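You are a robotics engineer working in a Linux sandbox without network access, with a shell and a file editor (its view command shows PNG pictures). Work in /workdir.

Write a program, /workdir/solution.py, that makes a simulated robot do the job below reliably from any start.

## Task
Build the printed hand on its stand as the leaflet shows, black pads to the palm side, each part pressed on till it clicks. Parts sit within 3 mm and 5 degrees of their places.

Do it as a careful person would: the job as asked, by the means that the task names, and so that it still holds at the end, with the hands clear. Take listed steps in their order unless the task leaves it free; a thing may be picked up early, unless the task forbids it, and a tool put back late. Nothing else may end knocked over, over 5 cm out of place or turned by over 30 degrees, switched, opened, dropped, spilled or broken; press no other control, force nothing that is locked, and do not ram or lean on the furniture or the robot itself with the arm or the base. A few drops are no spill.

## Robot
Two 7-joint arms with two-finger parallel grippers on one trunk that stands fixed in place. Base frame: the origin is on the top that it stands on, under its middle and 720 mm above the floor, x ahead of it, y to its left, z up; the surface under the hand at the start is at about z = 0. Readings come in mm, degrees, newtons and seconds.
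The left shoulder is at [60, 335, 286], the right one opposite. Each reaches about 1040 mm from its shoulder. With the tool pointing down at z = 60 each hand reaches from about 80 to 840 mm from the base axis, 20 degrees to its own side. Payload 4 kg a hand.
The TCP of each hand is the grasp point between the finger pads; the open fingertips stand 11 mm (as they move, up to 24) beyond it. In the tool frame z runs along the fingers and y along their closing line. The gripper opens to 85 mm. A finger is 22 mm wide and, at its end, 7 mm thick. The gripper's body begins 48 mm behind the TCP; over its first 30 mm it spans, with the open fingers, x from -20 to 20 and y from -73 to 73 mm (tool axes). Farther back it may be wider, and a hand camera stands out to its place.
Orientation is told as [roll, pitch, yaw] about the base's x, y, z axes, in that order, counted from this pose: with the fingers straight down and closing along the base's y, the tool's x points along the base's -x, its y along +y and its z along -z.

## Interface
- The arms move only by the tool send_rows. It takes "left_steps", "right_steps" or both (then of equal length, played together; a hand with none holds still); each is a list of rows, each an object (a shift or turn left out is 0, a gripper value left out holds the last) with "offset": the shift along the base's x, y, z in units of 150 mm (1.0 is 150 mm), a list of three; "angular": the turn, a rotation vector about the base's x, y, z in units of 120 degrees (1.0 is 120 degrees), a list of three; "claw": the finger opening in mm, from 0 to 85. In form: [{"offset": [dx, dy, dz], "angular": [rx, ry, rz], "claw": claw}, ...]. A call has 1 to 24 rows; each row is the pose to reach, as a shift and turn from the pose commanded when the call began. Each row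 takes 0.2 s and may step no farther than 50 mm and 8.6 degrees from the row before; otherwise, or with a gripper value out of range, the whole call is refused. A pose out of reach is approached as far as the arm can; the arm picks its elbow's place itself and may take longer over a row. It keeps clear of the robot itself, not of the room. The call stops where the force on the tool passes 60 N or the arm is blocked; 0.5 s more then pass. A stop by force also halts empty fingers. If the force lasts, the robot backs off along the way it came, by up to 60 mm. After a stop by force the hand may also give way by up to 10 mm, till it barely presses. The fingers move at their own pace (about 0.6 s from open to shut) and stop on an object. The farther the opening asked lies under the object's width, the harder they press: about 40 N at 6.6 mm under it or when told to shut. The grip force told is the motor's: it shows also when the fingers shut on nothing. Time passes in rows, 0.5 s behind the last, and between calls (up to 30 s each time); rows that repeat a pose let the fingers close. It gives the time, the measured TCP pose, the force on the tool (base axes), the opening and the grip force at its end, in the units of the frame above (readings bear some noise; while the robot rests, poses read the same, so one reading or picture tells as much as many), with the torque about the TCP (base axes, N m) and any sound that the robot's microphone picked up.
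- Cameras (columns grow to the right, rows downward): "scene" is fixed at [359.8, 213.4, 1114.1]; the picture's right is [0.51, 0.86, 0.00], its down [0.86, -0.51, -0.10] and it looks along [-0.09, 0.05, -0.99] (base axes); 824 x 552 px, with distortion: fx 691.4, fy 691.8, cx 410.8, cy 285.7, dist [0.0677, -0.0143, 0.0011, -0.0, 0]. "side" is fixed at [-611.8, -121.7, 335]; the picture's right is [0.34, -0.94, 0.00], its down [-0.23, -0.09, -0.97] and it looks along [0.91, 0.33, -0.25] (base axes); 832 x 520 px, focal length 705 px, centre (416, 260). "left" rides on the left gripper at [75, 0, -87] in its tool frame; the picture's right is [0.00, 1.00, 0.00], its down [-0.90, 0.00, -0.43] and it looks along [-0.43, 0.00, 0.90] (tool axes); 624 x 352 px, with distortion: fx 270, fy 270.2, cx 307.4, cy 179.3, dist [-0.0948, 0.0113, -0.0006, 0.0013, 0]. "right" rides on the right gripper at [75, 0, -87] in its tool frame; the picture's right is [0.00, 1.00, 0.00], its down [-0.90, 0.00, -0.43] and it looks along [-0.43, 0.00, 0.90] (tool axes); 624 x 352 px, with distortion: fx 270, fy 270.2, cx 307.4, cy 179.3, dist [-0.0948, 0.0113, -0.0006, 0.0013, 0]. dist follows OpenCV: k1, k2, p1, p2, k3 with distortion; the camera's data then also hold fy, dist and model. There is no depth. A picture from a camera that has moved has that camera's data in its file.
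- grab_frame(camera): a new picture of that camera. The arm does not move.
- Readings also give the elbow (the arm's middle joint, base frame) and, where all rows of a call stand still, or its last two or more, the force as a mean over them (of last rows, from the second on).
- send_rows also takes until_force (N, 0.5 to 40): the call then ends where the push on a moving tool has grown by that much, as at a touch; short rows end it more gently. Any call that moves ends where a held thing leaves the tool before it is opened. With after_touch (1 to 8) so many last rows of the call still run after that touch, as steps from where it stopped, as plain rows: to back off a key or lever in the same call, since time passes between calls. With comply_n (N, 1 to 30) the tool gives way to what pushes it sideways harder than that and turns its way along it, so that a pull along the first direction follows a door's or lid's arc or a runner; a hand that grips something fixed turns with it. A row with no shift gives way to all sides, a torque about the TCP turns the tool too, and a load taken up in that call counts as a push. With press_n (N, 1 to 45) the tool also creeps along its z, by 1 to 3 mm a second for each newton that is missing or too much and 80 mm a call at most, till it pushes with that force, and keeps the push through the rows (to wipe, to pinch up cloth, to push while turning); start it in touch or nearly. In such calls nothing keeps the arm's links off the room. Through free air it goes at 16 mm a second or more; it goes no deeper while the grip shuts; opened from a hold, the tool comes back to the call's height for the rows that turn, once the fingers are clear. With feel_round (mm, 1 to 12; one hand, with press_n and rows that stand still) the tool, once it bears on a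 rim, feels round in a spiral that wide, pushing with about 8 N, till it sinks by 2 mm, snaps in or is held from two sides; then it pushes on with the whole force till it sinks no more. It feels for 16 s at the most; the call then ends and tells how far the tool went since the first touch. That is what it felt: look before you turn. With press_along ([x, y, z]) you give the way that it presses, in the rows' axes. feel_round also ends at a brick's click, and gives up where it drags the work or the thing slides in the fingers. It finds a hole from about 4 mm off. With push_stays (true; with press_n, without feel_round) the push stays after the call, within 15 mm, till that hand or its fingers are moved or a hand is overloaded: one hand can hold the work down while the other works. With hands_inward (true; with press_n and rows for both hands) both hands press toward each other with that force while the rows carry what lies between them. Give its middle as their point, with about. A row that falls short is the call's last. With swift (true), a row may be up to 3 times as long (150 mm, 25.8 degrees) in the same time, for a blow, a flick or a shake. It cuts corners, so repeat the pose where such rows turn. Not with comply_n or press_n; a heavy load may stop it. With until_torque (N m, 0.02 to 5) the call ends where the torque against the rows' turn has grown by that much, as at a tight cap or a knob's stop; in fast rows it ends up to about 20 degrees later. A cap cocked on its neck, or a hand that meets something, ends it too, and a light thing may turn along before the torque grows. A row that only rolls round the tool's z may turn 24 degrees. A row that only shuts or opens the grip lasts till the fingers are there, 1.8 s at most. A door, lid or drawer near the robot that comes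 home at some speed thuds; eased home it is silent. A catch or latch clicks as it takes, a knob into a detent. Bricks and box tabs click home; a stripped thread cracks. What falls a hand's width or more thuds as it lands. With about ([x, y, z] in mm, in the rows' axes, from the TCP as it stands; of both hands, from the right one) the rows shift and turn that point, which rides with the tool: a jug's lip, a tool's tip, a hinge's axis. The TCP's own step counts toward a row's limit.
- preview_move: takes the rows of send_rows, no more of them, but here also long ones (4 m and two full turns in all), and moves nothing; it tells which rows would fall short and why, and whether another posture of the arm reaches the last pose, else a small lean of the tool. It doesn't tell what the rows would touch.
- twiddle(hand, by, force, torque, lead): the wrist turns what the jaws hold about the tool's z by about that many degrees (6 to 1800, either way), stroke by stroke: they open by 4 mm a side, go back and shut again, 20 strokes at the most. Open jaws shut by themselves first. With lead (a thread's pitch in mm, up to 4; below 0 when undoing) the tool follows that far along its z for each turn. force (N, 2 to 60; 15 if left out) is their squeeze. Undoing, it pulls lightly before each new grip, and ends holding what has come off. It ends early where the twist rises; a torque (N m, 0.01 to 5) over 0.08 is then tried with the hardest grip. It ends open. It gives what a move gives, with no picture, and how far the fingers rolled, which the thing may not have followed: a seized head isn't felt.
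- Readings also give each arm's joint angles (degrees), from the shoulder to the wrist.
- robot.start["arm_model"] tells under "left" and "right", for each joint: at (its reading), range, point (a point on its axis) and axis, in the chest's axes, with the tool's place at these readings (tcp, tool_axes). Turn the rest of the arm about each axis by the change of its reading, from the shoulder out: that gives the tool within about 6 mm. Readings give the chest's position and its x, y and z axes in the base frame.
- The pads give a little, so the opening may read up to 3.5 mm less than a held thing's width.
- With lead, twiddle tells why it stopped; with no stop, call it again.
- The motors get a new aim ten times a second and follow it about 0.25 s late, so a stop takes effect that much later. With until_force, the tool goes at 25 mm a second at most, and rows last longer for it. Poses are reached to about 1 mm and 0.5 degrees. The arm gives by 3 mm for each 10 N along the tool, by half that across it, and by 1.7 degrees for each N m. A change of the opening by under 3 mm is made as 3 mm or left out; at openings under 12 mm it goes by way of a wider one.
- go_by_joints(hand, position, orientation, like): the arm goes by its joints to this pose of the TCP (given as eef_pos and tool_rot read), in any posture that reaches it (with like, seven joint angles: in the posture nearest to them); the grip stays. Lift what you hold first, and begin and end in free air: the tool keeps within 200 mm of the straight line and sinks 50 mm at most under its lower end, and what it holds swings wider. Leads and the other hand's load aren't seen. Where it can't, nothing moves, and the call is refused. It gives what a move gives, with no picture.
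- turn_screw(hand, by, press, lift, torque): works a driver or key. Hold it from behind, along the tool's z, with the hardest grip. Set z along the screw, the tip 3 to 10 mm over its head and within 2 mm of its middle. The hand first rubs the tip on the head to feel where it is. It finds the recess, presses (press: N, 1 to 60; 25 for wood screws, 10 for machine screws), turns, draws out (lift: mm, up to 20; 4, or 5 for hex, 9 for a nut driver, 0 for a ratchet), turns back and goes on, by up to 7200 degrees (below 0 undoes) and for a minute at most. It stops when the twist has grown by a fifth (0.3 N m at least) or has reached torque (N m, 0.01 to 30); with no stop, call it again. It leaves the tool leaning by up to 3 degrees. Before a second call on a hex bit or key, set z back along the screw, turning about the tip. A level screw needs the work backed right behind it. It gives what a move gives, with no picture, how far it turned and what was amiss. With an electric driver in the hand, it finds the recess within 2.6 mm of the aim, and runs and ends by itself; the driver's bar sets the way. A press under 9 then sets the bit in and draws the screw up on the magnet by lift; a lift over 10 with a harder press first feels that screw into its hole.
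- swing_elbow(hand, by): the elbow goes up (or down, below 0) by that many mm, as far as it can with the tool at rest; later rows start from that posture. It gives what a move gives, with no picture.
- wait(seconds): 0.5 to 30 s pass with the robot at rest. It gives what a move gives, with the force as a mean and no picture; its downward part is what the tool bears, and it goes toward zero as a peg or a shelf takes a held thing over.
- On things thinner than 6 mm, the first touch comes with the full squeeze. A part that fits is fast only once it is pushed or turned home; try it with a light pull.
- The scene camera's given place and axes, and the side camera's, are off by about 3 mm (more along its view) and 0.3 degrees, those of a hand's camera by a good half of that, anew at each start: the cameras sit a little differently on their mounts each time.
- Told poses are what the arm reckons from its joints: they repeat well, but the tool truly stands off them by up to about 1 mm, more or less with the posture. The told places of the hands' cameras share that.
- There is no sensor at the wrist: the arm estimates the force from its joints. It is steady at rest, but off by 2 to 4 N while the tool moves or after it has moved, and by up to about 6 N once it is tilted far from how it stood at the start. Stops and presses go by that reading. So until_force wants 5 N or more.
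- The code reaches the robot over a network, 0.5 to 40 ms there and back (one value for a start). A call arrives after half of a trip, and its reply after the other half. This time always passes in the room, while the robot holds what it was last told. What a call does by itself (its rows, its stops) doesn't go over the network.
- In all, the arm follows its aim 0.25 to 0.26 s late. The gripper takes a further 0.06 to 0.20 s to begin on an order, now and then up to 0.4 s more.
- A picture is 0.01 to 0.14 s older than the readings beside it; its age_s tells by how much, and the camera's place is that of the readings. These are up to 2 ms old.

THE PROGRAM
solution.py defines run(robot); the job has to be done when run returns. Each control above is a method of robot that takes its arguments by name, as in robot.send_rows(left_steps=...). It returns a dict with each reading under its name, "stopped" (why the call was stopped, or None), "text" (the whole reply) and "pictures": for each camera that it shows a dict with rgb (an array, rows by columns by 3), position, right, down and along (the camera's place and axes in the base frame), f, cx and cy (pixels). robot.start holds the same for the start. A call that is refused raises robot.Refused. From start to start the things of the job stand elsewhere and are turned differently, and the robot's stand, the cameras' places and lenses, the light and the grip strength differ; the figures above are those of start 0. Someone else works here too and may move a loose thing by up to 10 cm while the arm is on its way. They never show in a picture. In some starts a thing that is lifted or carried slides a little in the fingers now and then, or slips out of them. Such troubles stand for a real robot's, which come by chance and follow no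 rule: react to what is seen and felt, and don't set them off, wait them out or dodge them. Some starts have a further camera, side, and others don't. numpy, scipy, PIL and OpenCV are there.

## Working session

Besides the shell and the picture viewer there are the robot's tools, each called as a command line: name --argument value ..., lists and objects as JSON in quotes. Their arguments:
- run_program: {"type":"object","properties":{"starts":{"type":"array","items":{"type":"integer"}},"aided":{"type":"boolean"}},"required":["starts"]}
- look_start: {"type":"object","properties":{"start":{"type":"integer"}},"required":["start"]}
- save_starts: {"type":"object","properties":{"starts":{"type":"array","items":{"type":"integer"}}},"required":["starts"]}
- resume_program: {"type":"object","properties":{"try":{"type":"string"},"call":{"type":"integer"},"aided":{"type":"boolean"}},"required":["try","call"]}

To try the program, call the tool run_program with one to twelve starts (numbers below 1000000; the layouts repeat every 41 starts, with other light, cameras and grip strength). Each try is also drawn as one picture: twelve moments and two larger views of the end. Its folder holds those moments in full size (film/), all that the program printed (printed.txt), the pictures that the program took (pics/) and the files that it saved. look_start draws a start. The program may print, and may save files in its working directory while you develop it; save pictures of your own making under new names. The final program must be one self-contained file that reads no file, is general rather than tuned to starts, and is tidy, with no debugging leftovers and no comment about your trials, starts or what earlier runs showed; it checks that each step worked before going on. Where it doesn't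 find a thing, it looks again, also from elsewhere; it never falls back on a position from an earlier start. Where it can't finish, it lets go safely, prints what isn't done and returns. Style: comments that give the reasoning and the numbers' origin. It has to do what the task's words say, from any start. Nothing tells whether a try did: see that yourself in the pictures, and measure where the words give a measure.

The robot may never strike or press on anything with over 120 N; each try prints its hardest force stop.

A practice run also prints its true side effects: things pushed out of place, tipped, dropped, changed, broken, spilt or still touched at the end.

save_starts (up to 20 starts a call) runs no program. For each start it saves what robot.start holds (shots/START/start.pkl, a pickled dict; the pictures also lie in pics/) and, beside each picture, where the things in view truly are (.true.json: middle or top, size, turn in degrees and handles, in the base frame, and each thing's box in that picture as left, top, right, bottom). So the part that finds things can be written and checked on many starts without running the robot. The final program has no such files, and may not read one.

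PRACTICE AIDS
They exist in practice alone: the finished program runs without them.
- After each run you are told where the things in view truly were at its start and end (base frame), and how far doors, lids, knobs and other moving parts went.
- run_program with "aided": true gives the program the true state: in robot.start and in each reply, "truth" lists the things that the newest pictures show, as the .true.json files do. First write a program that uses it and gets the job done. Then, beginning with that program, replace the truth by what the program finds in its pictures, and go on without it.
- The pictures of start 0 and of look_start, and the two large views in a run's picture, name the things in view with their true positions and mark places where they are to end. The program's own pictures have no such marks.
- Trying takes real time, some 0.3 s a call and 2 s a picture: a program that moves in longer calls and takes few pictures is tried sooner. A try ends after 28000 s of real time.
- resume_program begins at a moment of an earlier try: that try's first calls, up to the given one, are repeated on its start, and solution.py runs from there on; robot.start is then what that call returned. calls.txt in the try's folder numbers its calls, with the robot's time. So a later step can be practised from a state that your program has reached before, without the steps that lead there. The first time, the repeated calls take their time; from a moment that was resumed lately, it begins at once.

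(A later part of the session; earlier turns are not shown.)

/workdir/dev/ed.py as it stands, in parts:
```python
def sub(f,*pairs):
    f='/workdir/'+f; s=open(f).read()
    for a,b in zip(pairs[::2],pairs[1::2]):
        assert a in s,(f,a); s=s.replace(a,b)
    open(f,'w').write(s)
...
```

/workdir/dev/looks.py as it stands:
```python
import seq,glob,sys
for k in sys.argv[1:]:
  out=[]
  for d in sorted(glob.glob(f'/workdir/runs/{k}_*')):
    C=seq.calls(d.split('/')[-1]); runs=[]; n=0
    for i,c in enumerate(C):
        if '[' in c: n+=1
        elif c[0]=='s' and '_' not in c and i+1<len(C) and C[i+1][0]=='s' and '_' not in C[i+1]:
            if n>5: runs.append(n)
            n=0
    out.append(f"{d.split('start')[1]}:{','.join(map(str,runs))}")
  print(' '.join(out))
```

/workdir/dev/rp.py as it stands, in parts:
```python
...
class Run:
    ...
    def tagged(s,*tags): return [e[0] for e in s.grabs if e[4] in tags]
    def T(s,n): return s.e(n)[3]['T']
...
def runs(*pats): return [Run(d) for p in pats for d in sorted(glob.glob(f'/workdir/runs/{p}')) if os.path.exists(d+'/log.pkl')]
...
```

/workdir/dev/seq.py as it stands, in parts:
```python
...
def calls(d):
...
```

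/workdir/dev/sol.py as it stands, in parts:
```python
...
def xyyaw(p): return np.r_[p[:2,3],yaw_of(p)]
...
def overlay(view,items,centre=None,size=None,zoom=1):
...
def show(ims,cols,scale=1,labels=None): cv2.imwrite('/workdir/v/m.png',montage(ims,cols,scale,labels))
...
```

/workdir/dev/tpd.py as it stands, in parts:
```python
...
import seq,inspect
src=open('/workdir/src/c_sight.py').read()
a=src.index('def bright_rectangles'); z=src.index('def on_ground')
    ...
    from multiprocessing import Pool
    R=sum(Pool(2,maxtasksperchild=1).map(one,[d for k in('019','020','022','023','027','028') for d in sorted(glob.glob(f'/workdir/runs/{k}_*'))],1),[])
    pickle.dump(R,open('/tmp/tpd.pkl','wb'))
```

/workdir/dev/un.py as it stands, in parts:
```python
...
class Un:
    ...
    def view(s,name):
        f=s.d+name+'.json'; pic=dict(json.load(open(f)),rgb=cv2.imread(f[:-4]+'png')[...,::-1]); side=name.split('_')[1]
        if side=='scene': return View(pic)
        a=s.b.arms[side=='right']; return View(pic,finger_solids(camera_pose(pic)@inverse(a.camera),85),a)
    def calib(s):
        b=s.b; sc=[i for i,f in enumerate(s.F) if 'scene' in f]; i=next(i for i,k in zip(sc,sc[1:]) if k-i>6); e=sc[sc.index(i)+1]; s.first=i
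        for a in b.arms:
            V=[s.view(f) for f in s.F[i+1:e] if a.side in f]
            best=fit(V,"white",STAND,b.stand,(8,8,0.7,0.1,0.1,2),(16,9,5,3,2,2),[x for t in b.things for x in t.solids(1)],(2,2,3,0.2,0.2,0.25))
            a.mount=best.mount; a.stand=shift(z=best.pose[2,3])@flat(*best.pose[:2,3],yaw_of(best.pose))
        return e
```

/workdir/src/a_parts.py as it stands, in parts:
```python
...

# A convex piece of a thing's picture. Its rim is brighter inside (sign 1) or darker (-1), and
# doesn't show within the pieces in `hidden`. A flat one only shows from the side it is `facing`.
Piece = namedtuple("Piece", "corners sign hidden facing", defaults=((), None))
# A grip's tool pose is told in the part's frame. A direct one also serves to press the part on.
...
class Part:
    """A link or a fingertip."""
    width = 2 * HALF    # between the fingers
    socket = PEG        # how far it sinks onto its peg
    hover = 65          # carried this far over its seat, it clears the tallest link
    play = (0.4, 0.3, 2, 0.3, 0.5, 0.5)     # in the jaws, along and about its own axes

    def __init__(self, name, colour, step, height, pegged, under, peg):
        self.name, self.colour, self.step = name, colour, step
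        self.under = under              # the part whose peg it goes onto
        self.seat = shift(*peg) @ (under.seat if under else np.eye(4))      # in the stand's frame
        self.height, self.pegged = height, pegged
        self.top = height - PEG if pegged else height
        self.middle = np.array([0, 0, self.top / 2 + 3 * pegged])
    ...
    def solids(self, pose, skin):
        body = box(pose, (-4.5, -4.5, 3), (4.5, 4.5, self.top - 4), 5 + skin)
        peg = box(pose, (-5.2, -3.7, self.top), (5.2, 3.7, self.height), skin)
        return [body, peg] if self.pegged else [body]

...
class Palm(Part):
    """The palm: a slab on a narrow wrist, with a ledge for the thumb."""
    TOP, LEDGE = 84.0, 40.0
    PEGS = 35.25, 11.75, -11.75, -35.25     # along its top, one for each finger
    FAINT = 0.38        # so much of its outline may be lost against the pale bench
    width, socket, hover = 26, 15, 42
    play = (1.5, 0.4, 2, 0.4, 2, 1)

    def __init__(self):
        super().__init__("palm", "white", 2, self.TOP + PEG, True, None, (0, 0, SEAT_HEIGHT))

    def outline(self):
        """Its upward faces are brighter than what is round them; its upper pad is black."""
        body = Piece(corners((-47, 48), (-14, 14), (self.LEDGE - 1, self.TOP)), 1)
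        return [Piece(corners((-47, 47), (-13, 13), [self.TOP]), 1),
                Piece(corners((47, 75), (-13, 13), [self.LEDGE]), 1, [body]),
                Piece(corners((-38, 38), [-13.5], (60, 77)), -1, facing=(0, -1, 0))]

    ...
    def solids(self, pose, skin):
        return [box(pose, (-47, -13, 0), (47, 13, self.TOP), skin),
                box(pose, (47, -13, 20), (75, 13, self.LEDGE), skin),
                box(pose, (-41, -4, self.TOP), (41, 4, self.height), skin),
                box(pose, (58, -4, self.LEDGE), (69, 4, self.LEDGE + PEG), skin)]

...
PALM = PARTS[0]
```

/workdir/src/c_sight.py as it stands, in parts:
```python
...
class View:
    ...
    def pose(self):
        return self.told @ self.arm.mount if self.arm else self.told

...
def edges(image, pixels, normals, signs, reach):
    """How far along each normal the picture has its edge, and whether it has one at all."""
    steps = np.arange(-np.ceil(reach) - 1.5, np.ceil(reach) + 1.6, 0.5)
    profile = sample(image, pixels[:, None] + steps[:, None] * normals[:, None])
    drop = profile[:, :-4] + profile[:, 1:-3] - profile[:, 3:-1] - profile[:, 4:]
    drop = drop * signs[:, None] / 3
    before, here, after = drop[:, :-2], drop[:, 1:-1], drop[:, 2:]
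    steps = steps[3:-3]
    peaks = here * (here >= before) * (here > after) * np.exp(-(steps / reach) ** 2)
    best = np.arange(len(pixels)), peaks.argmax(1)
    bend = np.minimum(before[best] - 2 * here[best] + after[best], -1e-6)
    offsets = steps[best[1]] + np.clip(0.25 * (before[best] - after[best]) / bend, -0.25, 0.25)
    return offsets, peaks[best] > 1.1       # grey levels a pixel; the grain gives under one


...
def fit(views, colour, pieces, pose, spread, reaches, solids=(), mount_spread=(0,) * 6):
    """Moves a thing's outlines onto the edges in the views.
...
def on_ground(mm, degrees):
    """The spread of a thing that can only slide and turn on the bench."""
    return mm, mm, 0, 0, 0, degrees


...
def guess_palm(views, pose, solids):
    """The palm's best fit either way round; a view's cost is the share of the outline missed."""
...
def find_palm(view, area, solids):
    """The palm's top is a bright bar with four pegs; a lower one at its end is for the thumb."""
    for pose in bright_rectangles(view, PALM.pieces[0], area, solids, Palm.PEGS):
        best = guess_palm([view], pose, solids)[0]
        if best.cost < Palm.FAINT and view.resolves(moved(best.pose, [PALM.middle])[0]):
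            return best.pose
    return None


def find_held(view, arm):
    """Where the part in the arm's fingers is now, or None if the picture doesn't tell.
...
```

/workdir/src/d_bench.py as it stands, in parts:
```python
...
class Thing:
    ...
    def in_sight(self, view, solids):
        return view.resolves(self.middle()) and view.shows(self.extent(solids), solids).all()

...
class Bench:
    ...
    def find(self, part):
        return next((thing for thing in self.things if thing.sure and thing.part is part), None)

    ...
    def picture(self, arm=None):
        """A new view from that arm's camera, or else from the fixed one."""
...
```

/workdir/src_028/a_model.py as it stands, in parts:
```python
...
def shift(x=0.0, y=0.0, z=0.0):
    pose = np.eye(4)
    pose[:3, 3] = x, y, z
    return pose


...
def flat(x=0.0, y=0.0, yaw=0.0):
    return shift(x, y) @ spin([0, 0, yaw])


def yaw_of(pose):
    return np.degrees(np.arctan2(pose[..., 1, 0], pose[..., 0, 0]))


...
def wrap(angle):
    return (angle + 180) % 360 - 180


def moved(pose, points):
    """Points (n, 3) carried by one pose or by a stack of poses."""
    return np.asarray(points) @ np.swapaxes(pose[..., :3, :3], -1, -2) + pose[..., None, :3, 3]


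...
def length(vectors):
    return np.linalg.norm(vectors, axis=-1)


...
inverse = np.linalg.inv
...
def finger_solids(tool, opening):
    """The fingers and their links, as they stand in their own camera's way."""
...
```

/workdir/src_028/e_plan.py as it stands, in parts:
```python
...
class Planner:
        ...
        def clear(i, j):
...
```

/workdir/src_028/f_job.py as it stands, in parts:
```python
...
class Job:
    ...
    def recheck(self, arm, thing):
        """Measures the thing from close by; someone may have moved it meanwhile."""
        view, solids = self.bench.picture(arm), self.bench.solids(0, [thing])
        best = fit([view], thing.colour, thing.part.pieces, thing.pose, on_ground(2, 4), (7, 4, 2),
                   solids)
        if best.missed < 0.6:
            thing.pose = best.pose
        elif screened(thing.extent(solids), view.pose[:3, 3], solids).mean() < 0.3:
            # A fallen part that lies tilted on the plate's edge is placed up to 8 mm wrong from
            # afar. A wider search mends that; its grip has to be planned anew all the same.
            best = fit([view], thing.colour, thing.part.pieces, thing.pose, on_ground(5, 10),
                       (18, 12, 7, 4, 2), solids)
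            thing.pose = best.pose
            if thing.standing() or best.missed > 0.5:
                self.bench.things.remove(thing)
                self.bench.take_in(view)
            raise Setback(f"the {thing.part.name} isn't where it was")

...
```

run_program --starts '[20506,24606,24634,24637,24628,24601]'

```text
start 20506: the program ran to its end; ended at 1154 s after 544 calls; force stops 0; side effects: none; picture: runs/029_start20506/film.png
truly, at the start (base frame, mm): white palm middle [175.0, 375.0, 47.0], turned -58.0 degrees; long yellow link middle [303.0, -302.0, 21.0], turned -16.0 degrees; long green link middle [292.0, 250.0, 25.0], turned 29.0 degrees; long blue link middle [274.0, -122.0, 26.0], turned -158.0 degrees; long orange link middle [153.0, -440.0, 24.0], turned 35.0 degrees; red thumb link middle [235.0, -76.0, 22.0], turned 163.0 degrees; short yellow link middle [409.0, -8.0, 16.0], turned -170.0 degrees; short green link middle [293.0, 183.0, 18.0], turned -65.0 degrees; short blue link middle [432.0, -297.0, 19.0], turned -177.0 degrees; short orange link middle [217.0, -290.0, 18.0], turned 31.0 degrees; red thumb tip middle [261.0, -362.0, 15.0], turned -52.0 degrees; yellow fingertip middle [222.0, -147.0, 12.0], turned -100.0 degrees; green fingertip middle [403.0, 181.0, 13.0], turned 28.0 degrees; blue fingertip middle [374.0, 255.0, 13.0], turned -69.0 degrees; orange fingertip middle [386.0, 67.0, 13.0], turned 49.0 degrees; leaflet middle [549.0, 52.0, 133.0], turned -90.0 degrees
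truly, at the end (base frame, mm): white palm middle [267.0, 36.0, 73.0], turned -90.0 degrees; long yellow link middle [267.0, 85.0, 131.0], turned -90.0 degrees; long green link middle [267.0, 62.0, 135.0], turned -89.0 degrees; long blue link middle [267.0, 38.0, 136.0], turned -90.0 degrees; long orange link middle [267.0, 15.0, 134.0], turned -90.0 degrees; red thumb link middle [267.0, -14.0, 88.0], turned -90.0 degrees; short yellow link middle [267.0, 85.0, 157.0], turned -91.0 degrees; short green link middle [267.0, 62.0, 167.0], turned -90.0 degrees; short blue link middle [267.0, 38.0, 171.0], turned -89.0 degrees; short orange link middle [267.0, 15.0, 166.0], turned -91.0 degrees; red thumb tip middle [267.0, -14.0, 115.0], turned -90.0 degrees; yellow fingertip middle [267.0, 85.0, 174.0], turned -90.0 degrees; green fingertip middle [267.0, 62.0, 188.0], turned -90.0 degrees; blue fingertip middle [267.0, 38.0, 193.0], turned -89.0 degrees; orange fingertip middle [267.0, 15.0, 186.0], turned -91.0 degrees
Setback: the palm isn't where it was.
Setback: stopped (left hand): the held thing left the tool; the commanded pose is now the measured one.
Setback: the orange fingertip isn't where it was.
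The hand is built.

start 24606: the program ran to its end; ended at 949 s after 456 calls; force stops 0; side effects: none; picture: runs/029_start24606/film.png
truly, at the start (base frame, mm): white palm middle [175.0, 375.0, 47.0], turned -58.0 degrees; long yellow link middle [303.0, -303.0, 21.0], turned -16.0 degrees; long green link middle [292.0, 250.0, 25.0], turned 29.0 degrees; long blue link middle [274.0, -122.0, 26.0], turned -158.0 degrees; long orange link middle [153.0, -440.0, 24.0], turned 35.0 degrees; red thumb link middle [235.0, -76.0, 22.0], turned 162.0 degrees; short yellow link middle [409.0, -9.0, 16.0], turned -170.0 degrees; short green link middle [293.0, 182.0, 18.0], turned -65.0 degrees; short blue link middle [432.0, -297.0, 19.0], turned -177.0 degrees; short orange link middle [217.0, -290.0, 18.0], turned 31.0 degrees; red thumb tip middle [261.0, -362.0, 15.0], turned -52.0 degrees; yellow fingertip middle [222.0, -147.0, 12.0], turned -100.0 degrees; green fingertip middle [403.0, 181.0, 13.0], turned 28.0 degrees; blue fingertip middle [374.0, 255.0, 13.0], turned -69.0 degrees; orange fingertip middle [386.0, 67.0, 13.0], turned 49.0 degrees; leaflet middle [549.0, 51.0, 133.0], turned -90.0 degrees
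truly, at the end (base frame, mm): white palm middle [267.0, 36.0, 73.0], turned -90.0 degrees; long yellow link middle [267.0, 85.0, 131.0], turned -90.0 degrees; long green link middle [267.0, 62.0, 135.0], turned -89.0 degrees; long blue link middle [267.0, 38.0, 136.0], turned -90.0 degrees; long orange link middle [267.0, 15.0, 134.0], turned -90.0 degrees; red thumb link middle [267.0, -14.0, 88.0], turned -90.0 degrees; short yellow link middle [267.0, 85.0, 157.0], turned -90.0 degrees; short green link middle [267.0, 62.0, 167.0], turned -90.0 degrees; short blue link middle [267.0, 38.0, 171.0], turned -91.0 degrees; short orange link middle [267.0, 15.0, 166.0], turned -91.0 degrees; red thumb tip middle [267.0, -14.0, 115.0], turned -90.0 degrees; yellow fingertip middle [267.0, 85.0, 174.0], turned -90.0 degrees; green fingertip middle [267.0, 62.0, 188.0], turned -90.0 degrees; blue fingertip middle [267.0, 38.0, 193.0], turned -90.0 degrees; orange fingertip middle [267.0, 15.0, 186.0], turned -91.0 degrees
Setback: the short orange link isn't where it was.
Setback: the short orange link isn't where it was.
The hand is built.

start 24634: the program ran to its end; ended at 852 s after 430 calls; force stops 0; side effects: none; picture: runs/029_start24634/film.png
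truly, at the start (base frame, mm): white palm middle [278.0, 565.0, 47.0], turned -69.0 degrees; long yellow link middle [153.0, -204.0, 21.0], turned 135.0 degrees; long green link middle [292.0, 278.0, 25.0], turned -5.0 degrees; long blue link middle [270.0, 31.0, 26.0], turned -127.0 degrees; long orange link middle [14.0, 75.0, 24.0], turned 168.0 degrees; red thumb link middle [338.0, 381.0, 22.0], turned 90.0 degrees; short yellow link middle [237.0, 301.0, 16.0], turned 98.0 degrees; short green link middle [242.0, 75.0, 18.0], turned -26.0 degrees; short blue link middle [104.0, 182.0, 19.0], turned 11.0 degrees; short orange link middle [102.0, 138.0, 18.0], turned -43.0 degrees; red thumb tip middle [186.0, -61.0, 15.0], turned -37.0 degrees; yellow fingertip middle [318.0, -145.0, 12.0], turned -117.0 degrees; green fingertip middle [186.0, 305.0, 13.0], turned -26.0 degrees; blue fingertip middle [124.0, 406.0, 13.0], turned 79.0 degrees; orange fingertip middle [287.0, 68.0, 13.0], turned 179.0 degrees; leaflet middle [496.0, 137.0, 133.0], turned -90.0 degrees
truly, at the end (base frame, mm): white palm middle [217.0, 186.0, 73.0], turned -90.0 degrees; long yellow link middle [217.0, 235.0, 131.0], turned -90.0 degrees; long green link middle [217.0, 212.0, 135.0], turned -90.0 degrees; long orange link middle [217.0, 165.0, 134.0], turned -90.0 degrees; red thumb link middle [217.0, 136.0, 88.0], turned -90.0 degrees; short yellow link middle [217.0, 235.0, 157.0], turned -90.0 degrees; short green link middle [217.0, 212.0, 167.0], turned -90.0 degrees; short blue link middle [217.0, 188.0, 171.0], turned -91.0 degrees; short orange link middle [217.0, 165.0, 166.0], turned -90.0 degrees; red thumb tip middle [217.0, 136.0, 115.0], turned -90.0 degrees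; yellow fingertip middle [217.0, 235.0, 174.0], turned -90.0 degrees; green fingertip middle [217.0, 212.0, 188.0], turned -89.0 degrees; blue fingertip middle [217.0, 188.0, 193.0], turned -90.0 degrees; orange fingertip middle [217.0, 165.0, 186.0], turned -90.0 degrees
The hand is built.

start 24637: the program ran to its end; ended at 840 s after 415 calls; force stops 0; side effects: none; picture: runs/029_start24637/film.png
truly, at the start (base frame, mm): white palm middle [238.0, 395.0, 47.0], turned -82.0 degrees; long yellow link middle [128.0, 50.0, 21.0], turned -102.0 degrees; long green link middle [377.0, 277.0, 25.0], turned -162.0 degrees; long blue link middle [62.0, -131.0, 26.0], turned 108.0 degrees; long orange link middle [-34.0, -67.0, 24.0], turned 68.0 degrees; red thumb link middle [206.0, 100.0, 22.0], turned 37.0 degrees; short yellow link middle [427.0, 350.0, 16.0], turned 39.0 degrees; short green link middle [-9.0, 95.0, 18.0], turned -120.0 degrees; short blue link middle [366.0, 112.0, 19.0], turned -140.0 degrees; short orange link middle [39.0, 102.0, 18.0], turned -109.0 degrees; red thumb tip middle [79.0, 222.0, 15.0], turned 176.0 degrees; yellow fingertip middle [152.0, 130.0, 12.0], turned 30.0 degrees; green fingertip middle [253.0, -27.0, 13.0], turned -69.0 degrees; blue fingertip middle [260.0, 298.0, 13.0], turned -75.0 degrees; orange fingertip middle [509.0, 264.0, 13.0], turned 168.0 degrees; leaflet middle [446.0, -58.0, 133.0], turned -125.0 degrees
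truly, at the end (base frame, mm): white palm middle [285.0, 190.0, 73.0], turned -135.0 degrees; long yellow link middle [320.0, 225.0, 131.0], turned -134.0 degrees; long green link middle [303.0, 208.0, 135.0], turned -134.0 degrees; long blue link middle [287.0, 192.0, 136.0], turned -135.0 degrees; long orange link middle [270.0, 175.0, 134.0], turned -135.0 degrees; red thumb link middle [250.0, 155.0, 88.0], turned -134.0 degrees; short yellow link middle [320.0, 225.0, 157.0], turned -135.0 degrees; short green link middle [303.0, 208.0, 167.0], turned -134.0 degrees; short blue link middle [287.0, 192.0, 171.0], turned -135.0 degrees; short orange link middle [270.0, 175.0, 166.0], turned -135.0 degrees; red thumb tip middle [250.0, 155.0, 115.0], turned -134.0 degrees; yellow fingertip middle [320.0, 225.0, 174.0], turned -135.0 degrees; green fingertip middle [303.0, 208.0, 188.0], turned -135.0 degrees; blue fingertip middle [287.0, 192.0, 193.0], turned -135.0 degrees; orange fingertip middle [270.0, 175.0, 186.0], turned -135.0 degrees; leaflet middle [446.0, -58.0, 133.0], turned -125.0 degrees
The hand is built.

start 24628: the program ran to its end; ended at 1157 s after 549 calls; force stops 0; side effects: none; picture: runs/029_start24628/film.png
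truly, at the start (base frame, mm): white palm middle [173.0, 591.0, 47.0], turned 176.0 degrees; long yellow link middle [127.0, 196.0, 21.0], turned 149.0 degrees; long green link middle [23.0, 247.0, 25.0], turned -53.0 degrees; long blue link middle [120.0, -250.0, 26.0], turned -16.0 degrees; long orange link middle [329.0, -310.0, 24.0], turned 76.0 degrees; red thumb link middle [302.0, 143.0, 22.0], turned -125.0 degrees; short yellow link middle [86.0, 180.0, 16.0], turned 144.0 degrees; short green link middle [371.0, -130.0, 18.0], turned 98.0 degrees; short blue link middle [137.0, 149.0, 19.0], turned 24.0 degrees; short orange link middle [196.0, -343.0, 18.0], turned 175.0 degrees; red thumb tip middle [270.0, -22.0, 15.0], turned 178.0 degrees; yellow fingertip middle [235.0, -120.0, 12.0], turned -167.0 degrees; green fingertip middle [291.0, 187.0, 13.0], turned -161.0 degrees; blue fingertip middle [86.0, 86.0, 13.0], turned -180.0 degrees; orange fingertip middle [191.0, 301.0, 13.0], turned 38.0 degrees; leaflet middle [478.0, 160.0, 133.0], turned -87.0 degrees
truly, at the end (base frame, mm): white palm middle [217.0, 86.0, 73.0], turned -90.0 degrees; long yellow link middle [217.0, 135.0, 131.0], turned -90.0 degrees; long green link middle [217.0, 112.0, 135.0], turned -90.0 degrees; long blue link middle [217.0, 88.0, 136.0], turned -90.0 degrees; long orange link middle [217.0, 65.0, 134.0], turned -90.0 degrees; red thumb link middle [217.0, 36.0, 88.0], turned -90.0 degrees; short yellow link middle [217.0, 135.0, 157.0], turned -90.0 degrees; short green link middle [217.0, 112.0, 167.0], turned -90.0 degrees; short blue link middle [217.0, 88.0, 171.0], turned -90.0 degrees; short orange link middle [217.0, 65.0, 166.0], turned -90.0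 degrees; red thumb tip middle [217.0, 36.0, 115.0], turned -90.0 degrees; yellow fingertip middle [217.0, 135.0, 174.0], turned -90.0 degrees; green fingertip middle [217.0, 112.0, 188.0], turned -89.0 degrees; blue fingertip middle [217.0, 88.0, 193.0], turned -90.0 degrees; orange fingertip middle [217.0, 65.0, 186.0], turned -91.0 degrees
The hand is built.

start 24601: the program ran to its end; ended at 993 s after 464 calls; force stops 0; side effects: none; picture: runs/029_start24601/film.png
truly, at the start (base frame, mm): white palm middle [382.0, 571.0, 47.0], turned -25.0 degrees; long yellow link middle [67.0, -95.0, 21.0], turned -112.0 degrees; long green link middle [387.0, 336.0, 25.0], turned 161.0 degrees; long blue link middle [115.0, 247.0, 26.0], turned -123.0 degrees; long orange link middle [42.0, -250.0, 24.0], turned 23.0 degrees; red thumb link middle [287.0, 320.0, 22.0], turned -93.0 degrees; short yellow link middle [416.0, 268.0, 16.0], turned -81.0 degrees; short green link middle [332.0, -63.0, 18.0], turned -167.0 degrees; short blue link middle [162.0, -1.0, 19.0], turned 60.0 degrees; short orange link middle [90.0, 2.0, 18.0], turned -118.0 degrees; red thumb tip middle [293.0, 2.0, 15.0], turned 94.0 degrees; yellow fingertip middle [247.0, -43.0, 12.0], turned 29.0 degrees; green fingertip middle [71.0, 189.0, 13.0], turned 174.0 degrees; blue fingertip middle [574.0, 498.0, 13.0], turned 41.0 degrees; orange fingertip middle [273.0, 374.0, 13.0], turned -137.0 degrees; leaflet middle [578.0, 94.0, 133.0], turned -154.0 degrees
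truly, at the end (base frame, mm): white palm middle [285.0, 190.0, 73.0], turned -135.0 degrees; long yellow link middle [320.0, 225.0, 131.0], turned -136.0 degrees; long green link middle [303.0, 208.0, 135.0], turned -136.0 degrees; long blue link middle [287.0, 192.0, 136.0], turned -135.0 degrees; long orange link middle [270.0, 175.0, 134.0], turned -135.0 degrees; red thumb link middle [250.0, 155.0, 88.0], turned -135.0 degrees; short yellow link middle [320.0, 225.0, 157.0], turned -136.0 degrees; short green link middle [303.0, 208.0, 167.0], turned -135.0 degrees; short blue link middle [287.0, 192.0, 171.0], turned -135.0 degrees; short orange link middle [270.0, 175.0, 166.0], turned -136.0 degrees; red thumb tip middle [250.0, 155.0, 115.0], turned -136.0 degrees; yellow fingertip middle [320.0, 225.0, 174.0], turned -135.0 degrees; green fingertip middle [303.0, 208.0, 188.0], turned -135.0 degrees; blue fingertip middle [287.0, 192.0, 193.0], turned -135.0 degrees; orange fingertip middle [270.0, 175.0, 186.0], turned -135.0 degrees
Setback: the thumb tip isn't where it was.
The hand is built.
```

```bash
cd /workdir && cp solution.py dev/solution_029.py && cp -r src src_029 && cd dev && export OMP_NUM_THREADS=1 OPENBLAS_NUM_THREADS=1 && python looks.py 028 029; cat seq.py; python -c "
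import seq
for r in ['029_start20506','029_start24628']:
    print(r,' '.join(seq.calls(r))[:2600].replace('_left','L').replace('_right','R').replace('_scene','S'))
"
```

```text
20506: 20508:25,6 20512:27,6 20515:24 20523:25,6 20528:26 20532:24,6 20534:25,6 20535:24 20537:28
20506:36,6,6 24601:31,7,6 24606:26,6,8 24628:27,6 24634:26 24637:31
# compact call list of an unlogged run: seq.py RUN from to (call numbers)
import json,glob,os,sys
def calls(d):
    d='/workdir/runs/'+d; L=[l.split() for l in open(d+'/calls.txt')]
    it=iter([f for f in sorted(glob.glob(d+'/pics/*.json'),key=lambda f:int(os.path.basename(f).split('_')[0])) if not os.path.basename(f).startswith('000')]); out=[]; t0=0
    for l in L:
        s='%s%.0f'%(l[3][0],float(l[1])-t0)+'!'*(len(l)>4); t0=float(l[1])
        if l[3]=='grab_frame':
            f=next(it); j=json.load(open(f)); b=os.path.basename(f)
            s=b[:5]+('' if b[4]=='s' else str([round(x) for x in j['position']]).replace(' ',''))
        out.append(s)
    return out
if __name__=='__main__': print(' '.join(calls(sys.argv[1])[int(sys.argv[2]):int(sys.argv[3])]))
029_start20506 001_s 002_l[336,205,430] 003_r[372,-106,385] s1 s1 006_s 007_l[336,205,437] 008_r[372,-106,438] g14 g8 013_s g17 g4 017_l[197,53,387] g8 020_l[197,55,171] g5 023_l[263,-10,212] g5 026_l[327,55,171] g5 029_l[261,120,212] g14 g4 g5 g4 036_r[267,-14,388] g8 039_r[267,-14,172] g5 041_r[333,51,213] g6 044_r[267,116,172] g5 046_r[202,51,212] 047_s g7 050_r[277,-150,169] g6 052_r[443,-334,177] g7 055_r[244,-485,194] g8 058_r[374,29,173] g8 060_r[496,240,196] g5 063_r[446,150,173] g6 g4 067_r[179,-612,178] g3 069_r[133,-653,284] 070_s g6 g4 073_r[293,340,195] g5 076_r[332,365,336] g8 078_r[264,361,178] s4 g3 082_r[253,256,191] s3 084_r[241,272,139] s5 086_s g5 s1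 089_r[464,210,306] g6 092_r[491,-193,287] g5 094_r[256,-454,296] g4 096_r[175,-593,276] g6 099_r[-102,-641,289] g5 g2 102_l[256,500,293] g10 105_l[241,292,220] g4 107_l[296,419,324] 108_s g11 110_l[70,531,209] s5 g3 g4 115_l[269,228,140] s3 117_l[251,255,99] s1 s1 s1 g1 g1 123_l[416,255,141] s3 s2 s1 s1 129_l[416,255,141] 130_s g3 g3 s1 134_l[306,619,161] s3 g5 137_l[357,356,226] s3 140_l[357,358,170] s1 s1 g2 g2 145_l[267,-25,239] s1 s1 s2 s3 s1 s1 152_s g4 g3 155_l[163,-55,180] s3 157_l[164,-52,124] s1 s1 g6 161_l[266,-90,256] s1 s2 s1 s1 s2 s3 s1 s1 171_s g8 s1 174_l[237,-382,185] s3 176_l[224,-390,131] s1 s1 s1 g1 181_l[226,-366,184] s3 s2 s1 s1 187_l[225,-365,184] 188_s g5 g5 s1 192_l[338,-214,154] g4 g4 g5 197_r[239,-520,157] g6 s1 g4 g2 g2 203_l[286,-416,169] s3 205_l[286,-415,114] s1 s1 g4 210_l[268,-88,279] s1 s2 s2 s3 s1 s1 217_s g6 s1 220_l[375,-324,177] s3 222_l[374,-323,122] s1 s1 g5 226_l[267,10,297] s1 s2 s2 s3 s1 s1 234_s g8 s1 237_l[162,-433,200] s3 239_l[141,-448,153] s1 s1 g2 g2 244_l[329,-338,200] s3 s2 s1 s2 249_l[330,-338,200] 250_s g2 g1 s1 254_l[188,-278,175] g5 256_l[437,-297,181] g5 g4 s1 g7 261_r[284,-414,184] s3 264_r[286,-413,129] s1 s1 g8 268_r[267,91,304] s1 s2 s1 s5 s1 s1 275_s g5 g3 s1 279_r[224,221,185] s3 281_r[225,218,130] s1 s1 g6 285_r[267,138,305] s1 s2 s1 s9 s1 s1 293_s g3 g2 s1 297_r[344,-94,188] s3 299_r[343,-90,134] s1 s1 g2 g2 304_r[267,115,308] s1 s2 s2 s3 s2 s1 311_s g4 g4 s2 g4 g4 317_l[337,-23,169] s3 319_l[337,-22,114] s1 s1 g4 s1 324_s g3 s1 327_l[358,-123,346] g7 329_l[476,195,159] g4 g4 332_l[343,-100,123] s5 g2 g6 336_l[418,55,188] s3 339_l[445,56,141] s1 s1 g2 g2 g1 345_l[304,-104,189] s3 s2 s2 s1 350_l[302,-109,187] 351_s g3 g2 s1 355_l[432,4,151] s7 g4 g7 359_l[365,-65,180] s3 361_l[337,-91,141] s1 s1 g3 g9 367_l[408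,44,69] s3 s1 s1 s1 372_l[408,45,72] 373_s g3 s1 376_l[405,-69,123] g4 g7 379_l[169,-141,158] g6 381_l[414,-224,137] s3 g3 g2 385_l[28
029_start24628 001_s 002_l[366,538,347] 003_r[299,26,385] s1 s1 006_s 007_l[365,537,436] 008_r[300,26,438] g13 g4 g4 014_s g17 017_l[152,99,387] g6 020_l[152,98,172] g5 023_l[216,33,212] g5 026_l[281,99,172] g5 029_l[217,164,212] g10 g4 g5 g5 036_r[215,35,388] g7 039_r[216,34,172] g5 042_r[281,99,213] g6 045_r[216,165,172] g5 047_r[151,99,212] 048_s g6 051_r[219,-18,125] g4 053_r[489,-193,143] g4 056_r[281,-212,167] g11 059_r[204,113,154] g4 061_r[86,108,150] g6 g5 065_r[233,284,174] g4 068_r[162,-122,151] g10 071_r[129,-76,252] 072_s g5 g5 g2 077_l[341,580,181] g4 079_l[36,646,254] g8 g6 g1 084_l[-149,194,153] g10 g6 g4 g4 g3 092_l[-16,-214,172] g8 g3 096_l[-21,163,213] s3 g7 g7 101_l[111,596,225] s3 103_l[110,595,171] s1 s1 g4 g4 109_l[216,25,239] s1 s1 s2 s3 s1 s1 116_s g3 g2 119_l[260,81,180] s3 121_l[257,82,125] s1 s1 g2 g2 127_l[217,-40,255] s1 s2 s2 s3 s1 s1 134_s g4 g4 s1 138_l[195,-22,169] s3 140_l[194,-19,114] s1 s1 g5 145_l[217,-39,278] s1 s2 s2 s3 s1 s1 152_s g8 g4 s1 g5 g4 g1 160_r[142,223,191] s3 162_r[150,235,138] s1 s1 g1 g1 167_r[183,252,192] s3 s2 s1 s2 172_r[182,252,191] 173_s g7 s1 176_r[76,125,161] g2 g4 179_r[299,225,138] s2 g2 182_r[232,185,178] s3 185_r[230,188,122] s1 s1 g7 189_r[216,209,297] s1 s2 s1 s1 s9 s1 s1 198_s g9 s1 201_r[314,-385,185] s3 203_r[311,-384,129] s1 s1 g7 207_r[216,138,304] s1 s2 s2 s3 s2 s1 215_s g11 g4 g7 g6 g6 g2 s1 224_l[-111,151,86] s3 226_l[-74,171,47] s1 s1 g5 g9 g3 g7 234_l[248,-196,86] s2 s2 s1 s1 239_l[248,-197,86] 240_s g2 s1 243_l[286,-146,160] g7 245_l[46,-58,189] s3 g3 248_l[100,-92,185] s3 250_l[101,-93,129] s1 s1 g6 g6 256_l[216,187,304] s1 s3 s2 s3 s1 s1 263_s g6 s1 266_l[154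,-143,163] s3 268_l[149,-156,110] s1 s1 g1 g1 273_l[201,-118,163] s3 s2 s1 s1 278_l[200,-118,164] 279_s g5 g5 s1 283_l[218,-295,134] s3 g5 286_l[276,-228,188] s3 288_l[276,-228,132] s1 s1 g6 292_l[216,14,307] s1 s2 s1 s1 s2 s3 s1 s1 302_s g4 g4 g4 g4 g1 s1 309_r[143,135,170] s3 311_r[144,135,115] s1 s1 g8 315_r[217,208,320] s1 s2 s1 s3 s1 s1 323_s g8 g4 g4 g3 g3 s1 330_l[308,-352,146] s3 332_l[294,-349,92] s1 s1 g1 336_l[348,-336,146] s2 s2 s1 s1 341_l[348,-336,144] 342_s g6 g5 s1 346_l[189,-177,138] s2 g2 g2 350_l[160,-337,170] s3 352_l[160,-335,116] s1 s1 g5 356_l[217,-11,328] s1 s3 s2 s3 s1 s1 364_s g9 s1 367_l[445,-119,172] s3 369_l[444,-120,117] s1 s1 g1 g1 374_l[380,-196,172] s2 s2 s1 s1 379_l[380,-195,172] 380_s g4 s1 383_l[238,-311,178] g3 385_l[435,102,192] g3 g2 388_l[260,-48,173] s3 g7 391_l[310,-271,172] s3 393_l[307,-271,117] s1 s1 g9 397_l[217,187,330] s1 s2 s2 s3 s1 s1 405_s g10 g5 g4 g2 s1 411_r[89,89,176] s3 413_r[90,88
```

```bash
cd /workdir/dev && export OMP_NUM_THREADS=1 OPENBLAS_NUM_THREADS=1 && cat > t06d.py <<'E'
from un import *
u=Un('029_start20506'); e=u.calib(); b=u.b; t=b.find(PALM); S=b.solids(0,[t])
ims=[];L=[]
for f in ['082_right','084_right','115_left','117_left']:
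    v=u.view(f); a=v.arm; v.blinds=finger_solids(v.told@inverse(a.camera),43)
    g=fit([v],'white',PALM.pieces,t.pose,on_ground(2,4),(7,4,2),S); print(f,g.missed,xyyaw(g.pose)-xyyaw(t.pose)); v.rgb=v.rgb*1.5
    ims.append(overlay(v,[(PALM.pieces,g.pose,(0,0,255))])); L.append(f)
show(ims,2,1,L)
E
python t06d.py
```

```text
082_right 0.5469613259668509 [ 0.02 -0.    0.65]
084_right 0.6651162790697674 [ 0.57 -0.64  0.3 ]
115_left 0.3840579710144928 [ 1.1  -1.95  0.23]
117_left 0.4407894736842105 [ 1.32 -2.32  0.12]
```

View /workdir/v/m.png

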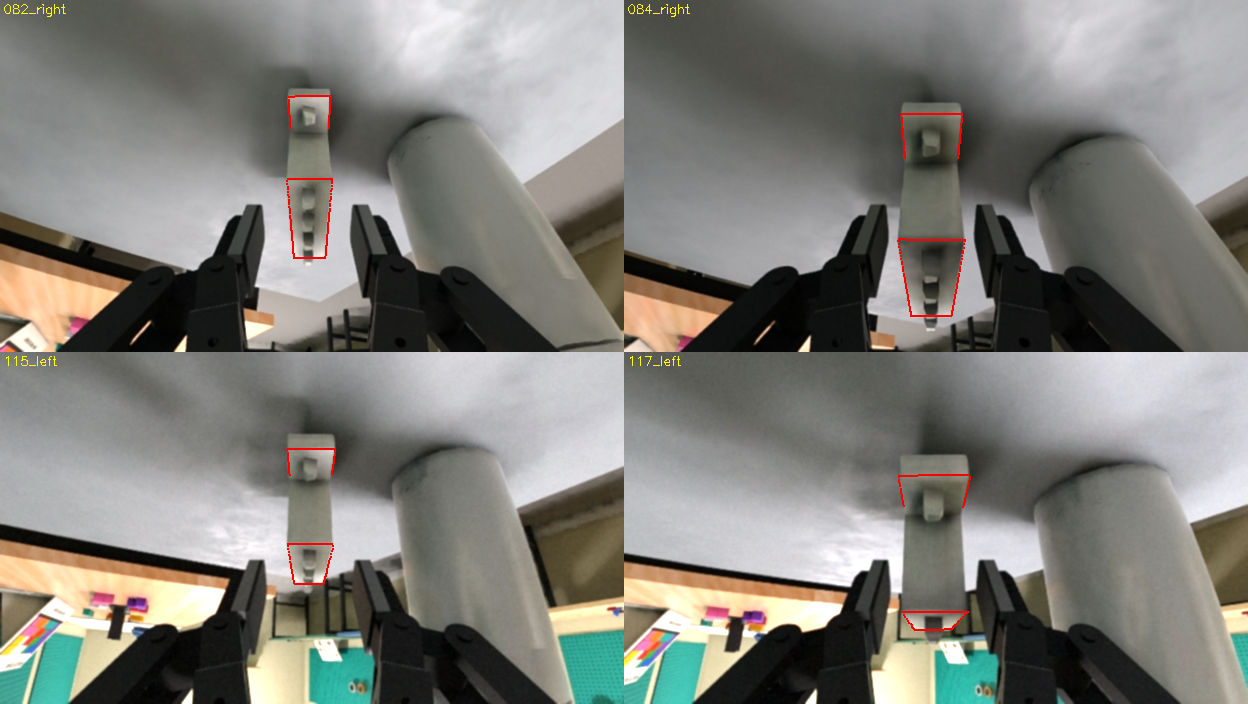

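```bash
cd /workdir/dev && export OMP_NUM_THREADS=1 OPENBLAS_NUM_THREADS=1 && grep -n "\.sign\b" ../src/*.py && python - <<'E'
from ed import *
sub('src/c_sight.py','''    drop = drop * signs[:, None] / 3
''','''    drop = np.where(signs[:, None], drop * signs[:, None], np.abs(drop)) / 3
''')
E
cat > tpm4.py <<'E'
from un import *
import seq
P0=PALM.pieces; P1=[P0[0]._replace(sign=0),P0[1]._replace(sign=0),P0[2]]; P2=[P0[0]._replace(sign=0)]+P0[1:]
def one(d):
    run=d.split('/')[-1]
    if '12318' in run: return None
    u=Un(run); e=u.calib(); b=u.b; C=seq.calls(run); out=[]; t=b.find(PALM)
    k=next((i for i,c in enumerate(C[:-2]) if i>45 and c[0]=='s' and '_' not in c and C[i+1][0]=='s' and '_' not in C[i+1]),len(C)); P=[int(c[:3]) for c in C[:k] if '_' in c]
    S=b.solids(0,[t]); close=[]; seen=[]
    for f in u.F[u.first:]:
        if int(f[:3])>P[-1] or 'scene' in f: continue
        v=u.view(f)
        if int(f[:3]) in P[-2:] and k<len(C):
            v.blinds=finger_solids(v.told@inverse(v.arm.camera),43); r=[]
            for PALM.pieces in(P0,P1,P2):
                g=fit([v],'white',PALM.pieces,t.pose,on_ground(2,4),(7,4,2),S)
                w=min(fit([v],'white',PALM.pieces,t.pose@flat(*o),on_ground(2,4),(7,4,2),S).missed for o in((15,0),(-15,0),(0,12),(0,26),(0,-26),(20,20)))
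                r.append((g.missed,*xyyaw(inverse(t.pose)@g.pose),w))
            close.append(r); continue
        if not t.in_sight(v,S) or (len(out)>2 and '20506' not in run): continue
        r=[]
        for PALM.pieces in(P0,P1,P2):
            G=guess_palm([v],t.pose,S); G.sort(key=lambda g:abs(wrap(yaw_of(g.pose)-yaw_of(t.pose))))
            r.append((G[0].cost,G[1].cost-G[0].cost,length((G[0].pose-t.pose)[:2,3])))
        out.append(r)
    PALM.pieces=P0
    return run,out,close
from multiprocessing import Pool
R=[r for r in Pool(2,maxtasksperchild=1).map(one,[d for k in('020','022','023','027','028','029') for d in sorted(glob.glob(f'/workdir/runs/{k}_*'))],1) if r]
pickle.dump(R,open('/tmp/tpm4.pkl','wb'))
A=np.array([x for r in R for x in r[1]]); B=np.array([x for r in R for x in r[2]]); pc=np.percentile
for k in range(3):
    print(k,len(A),'cost',pc(A[:,k,0],[50,90,97,100]),'lead',pc(A[:,k,1],[0,3,10,25,50,75]),'err',pc(A[:,k,2],[50,90,97,100]))
    print('  close',len(B),pc(B[:,k,0],[50,90,95,97,100]),'x',pc(abs(B[:,k,1]),[50,90,97]),'y',pc(abs(B[:,k,2]),[50,90,97]),'yaw',pc(abs(B[:,k,3]),[50,90,97]),'wrong',pc(B[:,k,4],[0,10,50]))
E
time python tpm4.py
```

```text
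../src/a_parts.py:78:        body = np.vstack([piece.corners for piece in self.pieces if piece.sign > 0])
../src/b_arm.py:22:        self.outward = np.sign(self.base[1])
../src/c_sight.py:113:        signs.append(np.full(keep.sum(), piece.sign))
../src/c_sight.py:210:            sides *= np.sign(patch @ out) / sides.sum()
../src/c_sight.py:302:        cv2.fillConvexPoly(drawn, cv2.convexHull(fine), 255 * (piece.sign > 0), shift=4)
../src/c_sight.py:336:        bare = [piece for piece in part.pieces if piece.sign > 0]
0 159 cost [0.14 0.3  0.44 0.64] lead [-0.1  -0.02  0.02  0.06  0.2   0.31] err [ 1.42  2.58  3.69 15.53]
  close 114 [0.18 0.46 0.77 1.   1.  ] x [0.65 1.61 2.29] y [0.45 0.89 1.24] yaw [0.27 0.55 0.79] wrong [0.25 0.32 0.42]
1 159 cost [0.11 0.21 0.25 0.47] lead [-0.07 -0.05  0.02  0.05  0.18  0.32] err [ 1.32  2.4   3.03 10.  ]
  close 114 [0.1  0.19 0.53 1.   1.  ] x [0.63 1.62 2.17] y [0.44 0.96 1.28] yaw [0.25 0.53 0.6 ] wrong [0.16 0.25 0.33]
2 159 cost [0.12 0.21 0.28 0.43] lead [-0.15 -0.03  0.02  0.06  0.2   0.32] err [1.32 2.42 3.03 7.69]
  close 114 [0.1  0.25 0.69 1.   1.  ] x [0.63 1.67 2.27] y [0.44 0.96 1.28] yaw [0.26 0.53 0.6 ] wrong [0.16 0.25 0.35]
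real	2m58.349s
user	5m34.253s
sys	0m5.229s
```

```bash
cd /workdir/dev && export OMP_NUM_THREADS=1 OPENBLAS_NUM_THREADS=1 && python - <<'E'
import pickle,numpy as np
np.set_printoptions(suppress=True,precision=2,linewidth=190)
R=pickle.load(open('/tmp/tpm4.pkl','rb'))
for run,o,c in R:
    c=np.array(c); o=np.array(o)
    if len(c) and c[:,1,0].max()>.2: print(run,'close',c[:,:2,0].ravel())
    if len(o) and o[:,1,0].max()>.25: print(run,'far',o[:,:2,0].ravel())
    if len(o) and o[:,1,1].min()<0: print(run,'lead',o[:,:2,1].ravel())
E
cat held.py | head -40
```

```text
020_start4103 far [0.13 0.11 0.41 0.26 0.19 0.18]
020_start4106 close [0.39 0.23 0.54 0.14]
020_start4125 far [0.11 0.11 0.09 0.09 0.25 0.25]
020_start4125 lead [ 0.06  0.06  0.01  0.01 -0.05 -0.05]
020_start4133 far [0.4  0.47 0.14 0.14 0.14 0.09]
020_start4133 lead [ 0.15 -0.06 -0.06 -0.06  0.36  0.38]
022_start8210 far [0.16 0.11 0.17 0.15 0.29 0.35]
022_start8210 lead [ 0.21  0.16 -0.05 -0.06  0.19  0.05]
022_start8212 close [0.19 0.09 0.48 0.27]
022_start8213 lead [-0.04 -0.04  0.2   0.2   0.13  0.2 ]
022_start8214 lead [ 0.14  0.11  0.28  0.22 -0.01 -0.  ]
022_start8225 lead [ 0.03  0.03 -0.   -0.    0.44  0.45]
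022_start8226 close [1. 1. 1. 1.]
023_start12321 far [0.28 0.26 0.14 0.14 0.09 0.08]
027_start16419 close [1. 1. 1. 1.]
027_start16423 lead [ 0.18  0.11 -0.02 -0.02  0.21  0.2 ]
027_start16426 close [1. 1. 1. 1.]
028_start20523 lead [ 0.2   0.15 -0.01 -0.04  0.2   0.16]
029_start20506 close [0.38 0.17 0.44 0.26]
029_start20506 lead [ 0.2   0.26  0.29  0.4   0.04  0.04  0.03 -0.07  0.23  0.3   0.14  0.04  0.16  0.14]
029_start24606 close [0.45 0.28 0.63 0.14]
029_start24634 far [0.08 0.07 0.47 0.43 0.3  0.21]
from rp import *
import sol
_f=sol.fit; L=[]
def f2(*a,**k):
    r=_f(*a,**k); L.append(r.missed); return r
sol.fit=f2; rows=[]; ims=[]; labs=[]
for r in runs(*sys.argv[1:]):
    for n in r.tagged('measure_hold'):
        if n>=len(r.log) or r.e(n+1)[4]!='press_on': continue
        v=r.view(n); a=v.arm; L.clear(); p=find_held(v,a); t=r.T(n)[TN[a.held.name]]
        q=a.pose@a.hold if p is None else p
        e=(moved(q,[(14.3*(a.held is PALM),0,a.held.height/2)])[0]-t['centre'])@q[:3,:3]
        rows.append([min(L),p is None,*e,t['tilt']])
        if p is None or abs(e[2])>2.5 or abs(e[0])>2.2 or t['tilt']>2:
            print(r.name,n,a.held.name,np.round(L,2),e,t['tilt']); ims.append(overlay(v,[(a.held.pieces,q,(255,255,255))],moved(q,[a.held.middle])[0],110,2)); labs.append(f'{r.name}:{n}')
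A=np.array(rows,float); print(len(A),'none',A[:,1].sum(),'missed',np.percentile(A[:,0],[50,90,97]),'sd',A[:,2:5].std(0))
if ims: show(ims[:12],6,1,labs[:12])
```

```bash
cd /workdir/dev && export OMP_NUM_THREADS=1 OPENBLAS_NUM_THREADS=1 && python - <<'E'
from ed import *
sub('src/a_parts.py','''# A convex piece of a thing's picture. Its rim is brighter inside (sign 1) or darker (-1), and
# doesn't show within the pieces in `hidden`. A flat one only shows from the side it is `facing`.
''','''# A convex piece of a thing's picture. Its rim is brighter inside (sign 1), darker (-1) or either
# (0), and is lost within the pieces in `hidden`. A flat one only shows from where it is `facing`.
''','''    FAINT = 0.38        # so much of its outline may be lost against the pale bench
    width, socket, hover = 26, 15, 42
''','''    width, socket, hover, faint = 26, 15, 42, 0.35
''','''    play = (0.4, 0.3, 2, 0.3, 0.5, 0.5) ''','''    faint = 0.6         # this share of its outline may be lost in shade or glare
    play = (0.4, 0.3, 2, 0.3, 0.5, 0.5) ''',
'''"""Its upward faces are brighter than what is round them; its upper pad is black."""''','''"""Its upward faces, which in a shadow are darker than the bench, and its upper pad."""''',
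'[self.TOP]), 1),','[self.TOP]), 0),','[self.LEDGE]), 1, [body])','[self.LEDGE]), 0, [body])','(self.LEDGE - 1, self.TOP)), 1)','(self.LEDGE - 1, self.TOP)), 0)')
sub('src/c_sight.py','Palm.FAINT','PALM.faint')
sub('src/d_bench.py','Palm.FAINT','PALM.faint')
sub('src/f_job.py','''        if best.missed < 0.6:
            thing.pose''','''        if best.missed < thing.part.faint:
            thing.pose''')
E
cat > held2.py <<'E'
from rp import *
import sol
P1=PALM.pieces; P0=[P1[0]._replace(sign=1),P1[1]._replace(sign=1),P1[2]]
_f=sol.fit; L=[]
def f2(*a,**k):
    r=_f(*a,**k); L.append(r.missed); return r
sol.fit=f2; rows=[]
for r in runs(*sys.argv[1:]):
    for n in r.tagged('measure_hold'):
        if n>=len(r.log) or r.e(n+1)[4]!='press_on': continue
        v=r.view(n); a=v.arm
        if a.held is not PALM: continue
        row=[]; h=a.hold.copy()
        for PALM.pieces,dz,dx in((P0,0,0),(P1,0,0),(P0,7,0),(P1,7,0),(P0,0,2),(P1,0,2)):
            a.hold=h@shift(dx,0,dz)
            L.clear(); p=find_held(v,a); t=r.T(n)[TN[a.held.name]]
            q=a.pose@a.hold if p is None else p
            e=(moved(q,[(14.3,0,a.held.height/2)])[0]-t['centre'])@q[:3,:3]
            row.append([min(L),*e])
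        rows.append(row)
A=np.array(rows,float); print(len(A)); print(np.c_[A.mean(0),A.std(0),abs(A).max(0)])
E
ls ../runs | cut -c1-3 | uniq -c | tr '\n' ' '; grep -n "def runs" -A4 rp.py; python held2.py 015 016 017 018
```

```text
      1 004       1 005       1 006       1 007       1 008       1 009       1 010       1 011       6 012       1 013       4 014      12 015       6 016       4 017      10 018      10 019      11 020       8 021      10 022      12 023       1 024       2 025       1 026      10 027      10 028       6 029 30:def runs(*pats): return [Run(d) for p in pats for d in sorted(glob.glob(f'/workdir/runs/{p}')) if os.path.exists(d+'/log.pkl')]
31-def bench_of(r):
32-    b=Bench(r); A=r.arms(len(r.log)); b.arms=list(A.values())
33-    for a in b.arms: a.held=None
34-    st=A['right'].stand; b.stand=flat(*st[:2,3],yaw_of(st)); t=r.T(r.grabs[-1][0])['leaflet']; b.leaflet=flat(*t['centre'][:2],t['yaw']); return b
0/workdir/dev/held2.py:21: RuntimeWarning: Mean of empty slice.
  A=np.array(rows,float); print(len(A)); print(np.c_[A.mean(0),A.std(0),abs(A).max(0)])
numpy/_core/_methods.py:144: RuntimeWarning: invalid value encountered in scalar divide
  ret = ret.dtype.type(ret / rcount)
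numpy/_core/_methods.py:222: RuntimeWarning: Degrees of freedom <= 0 for slice
  ret = _var(a, axis=axis, dtype=dtype, out=out, ddof=ddof,
numpy/_core/_methods.py:180: RuntimeWarning: invalid value encountered in divide
  arrmean = um.true_divide(arrmean, div, out=arrmean,
numpy/_core/_methods.py:214: RuntimeWarning: invalid value encountered in scalar divide
  ret = ret.dtype.type(ret / rcount)
Traceback (most recent call last):
  File "/workdir/dev/held2.py", line 21, in <module>
    A=np.array(rows,float); print(len(A)); print(np.c_[A.mean(0),A.std(0),abs(A).max(0)])
                                                                          ~~~~~~~~~~^^^
ValueError: zero-size array to reduction operation maximum which has no identity
```

```bash
cd /workdir/dev && export OMP_NUM_THREADS=1 OPENBLAS_NUM_THREADS=1 && python held2.py '015*' '016*' '017*' '018*' '021*'
```

```text
36
[[ 0.25  0.53 -0.31 -0.36  0.06  0.76  0.72  0.53  0.39  2.09  1.86  1.41]
 [ 0.11  0.62 -0.16 -0.21  0.03  0.84  0.71  0.47  0.25  2.99  1.64  1.01]
 [ 0.27  0.55 -0.31 -0.27  0.06  0.76  0.72  0.64  0.39  2.54  1.87  2.3 ]
 [ 0.19  1.02 -0.11  1.03  0.07  1.39  0.68  1.88  0.32  4.22  1.61  7.71]
 [ 0.27  0.73 -0.3  -0.44  0.06  0.74  0.72  0.62  0.39  2.88  1.79  2.04]
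 [ 0.12  1.02 -0.17 -0.4   0.04  0.84  0.71  0.65  0.27  2.98  1.64  2.22]]
```

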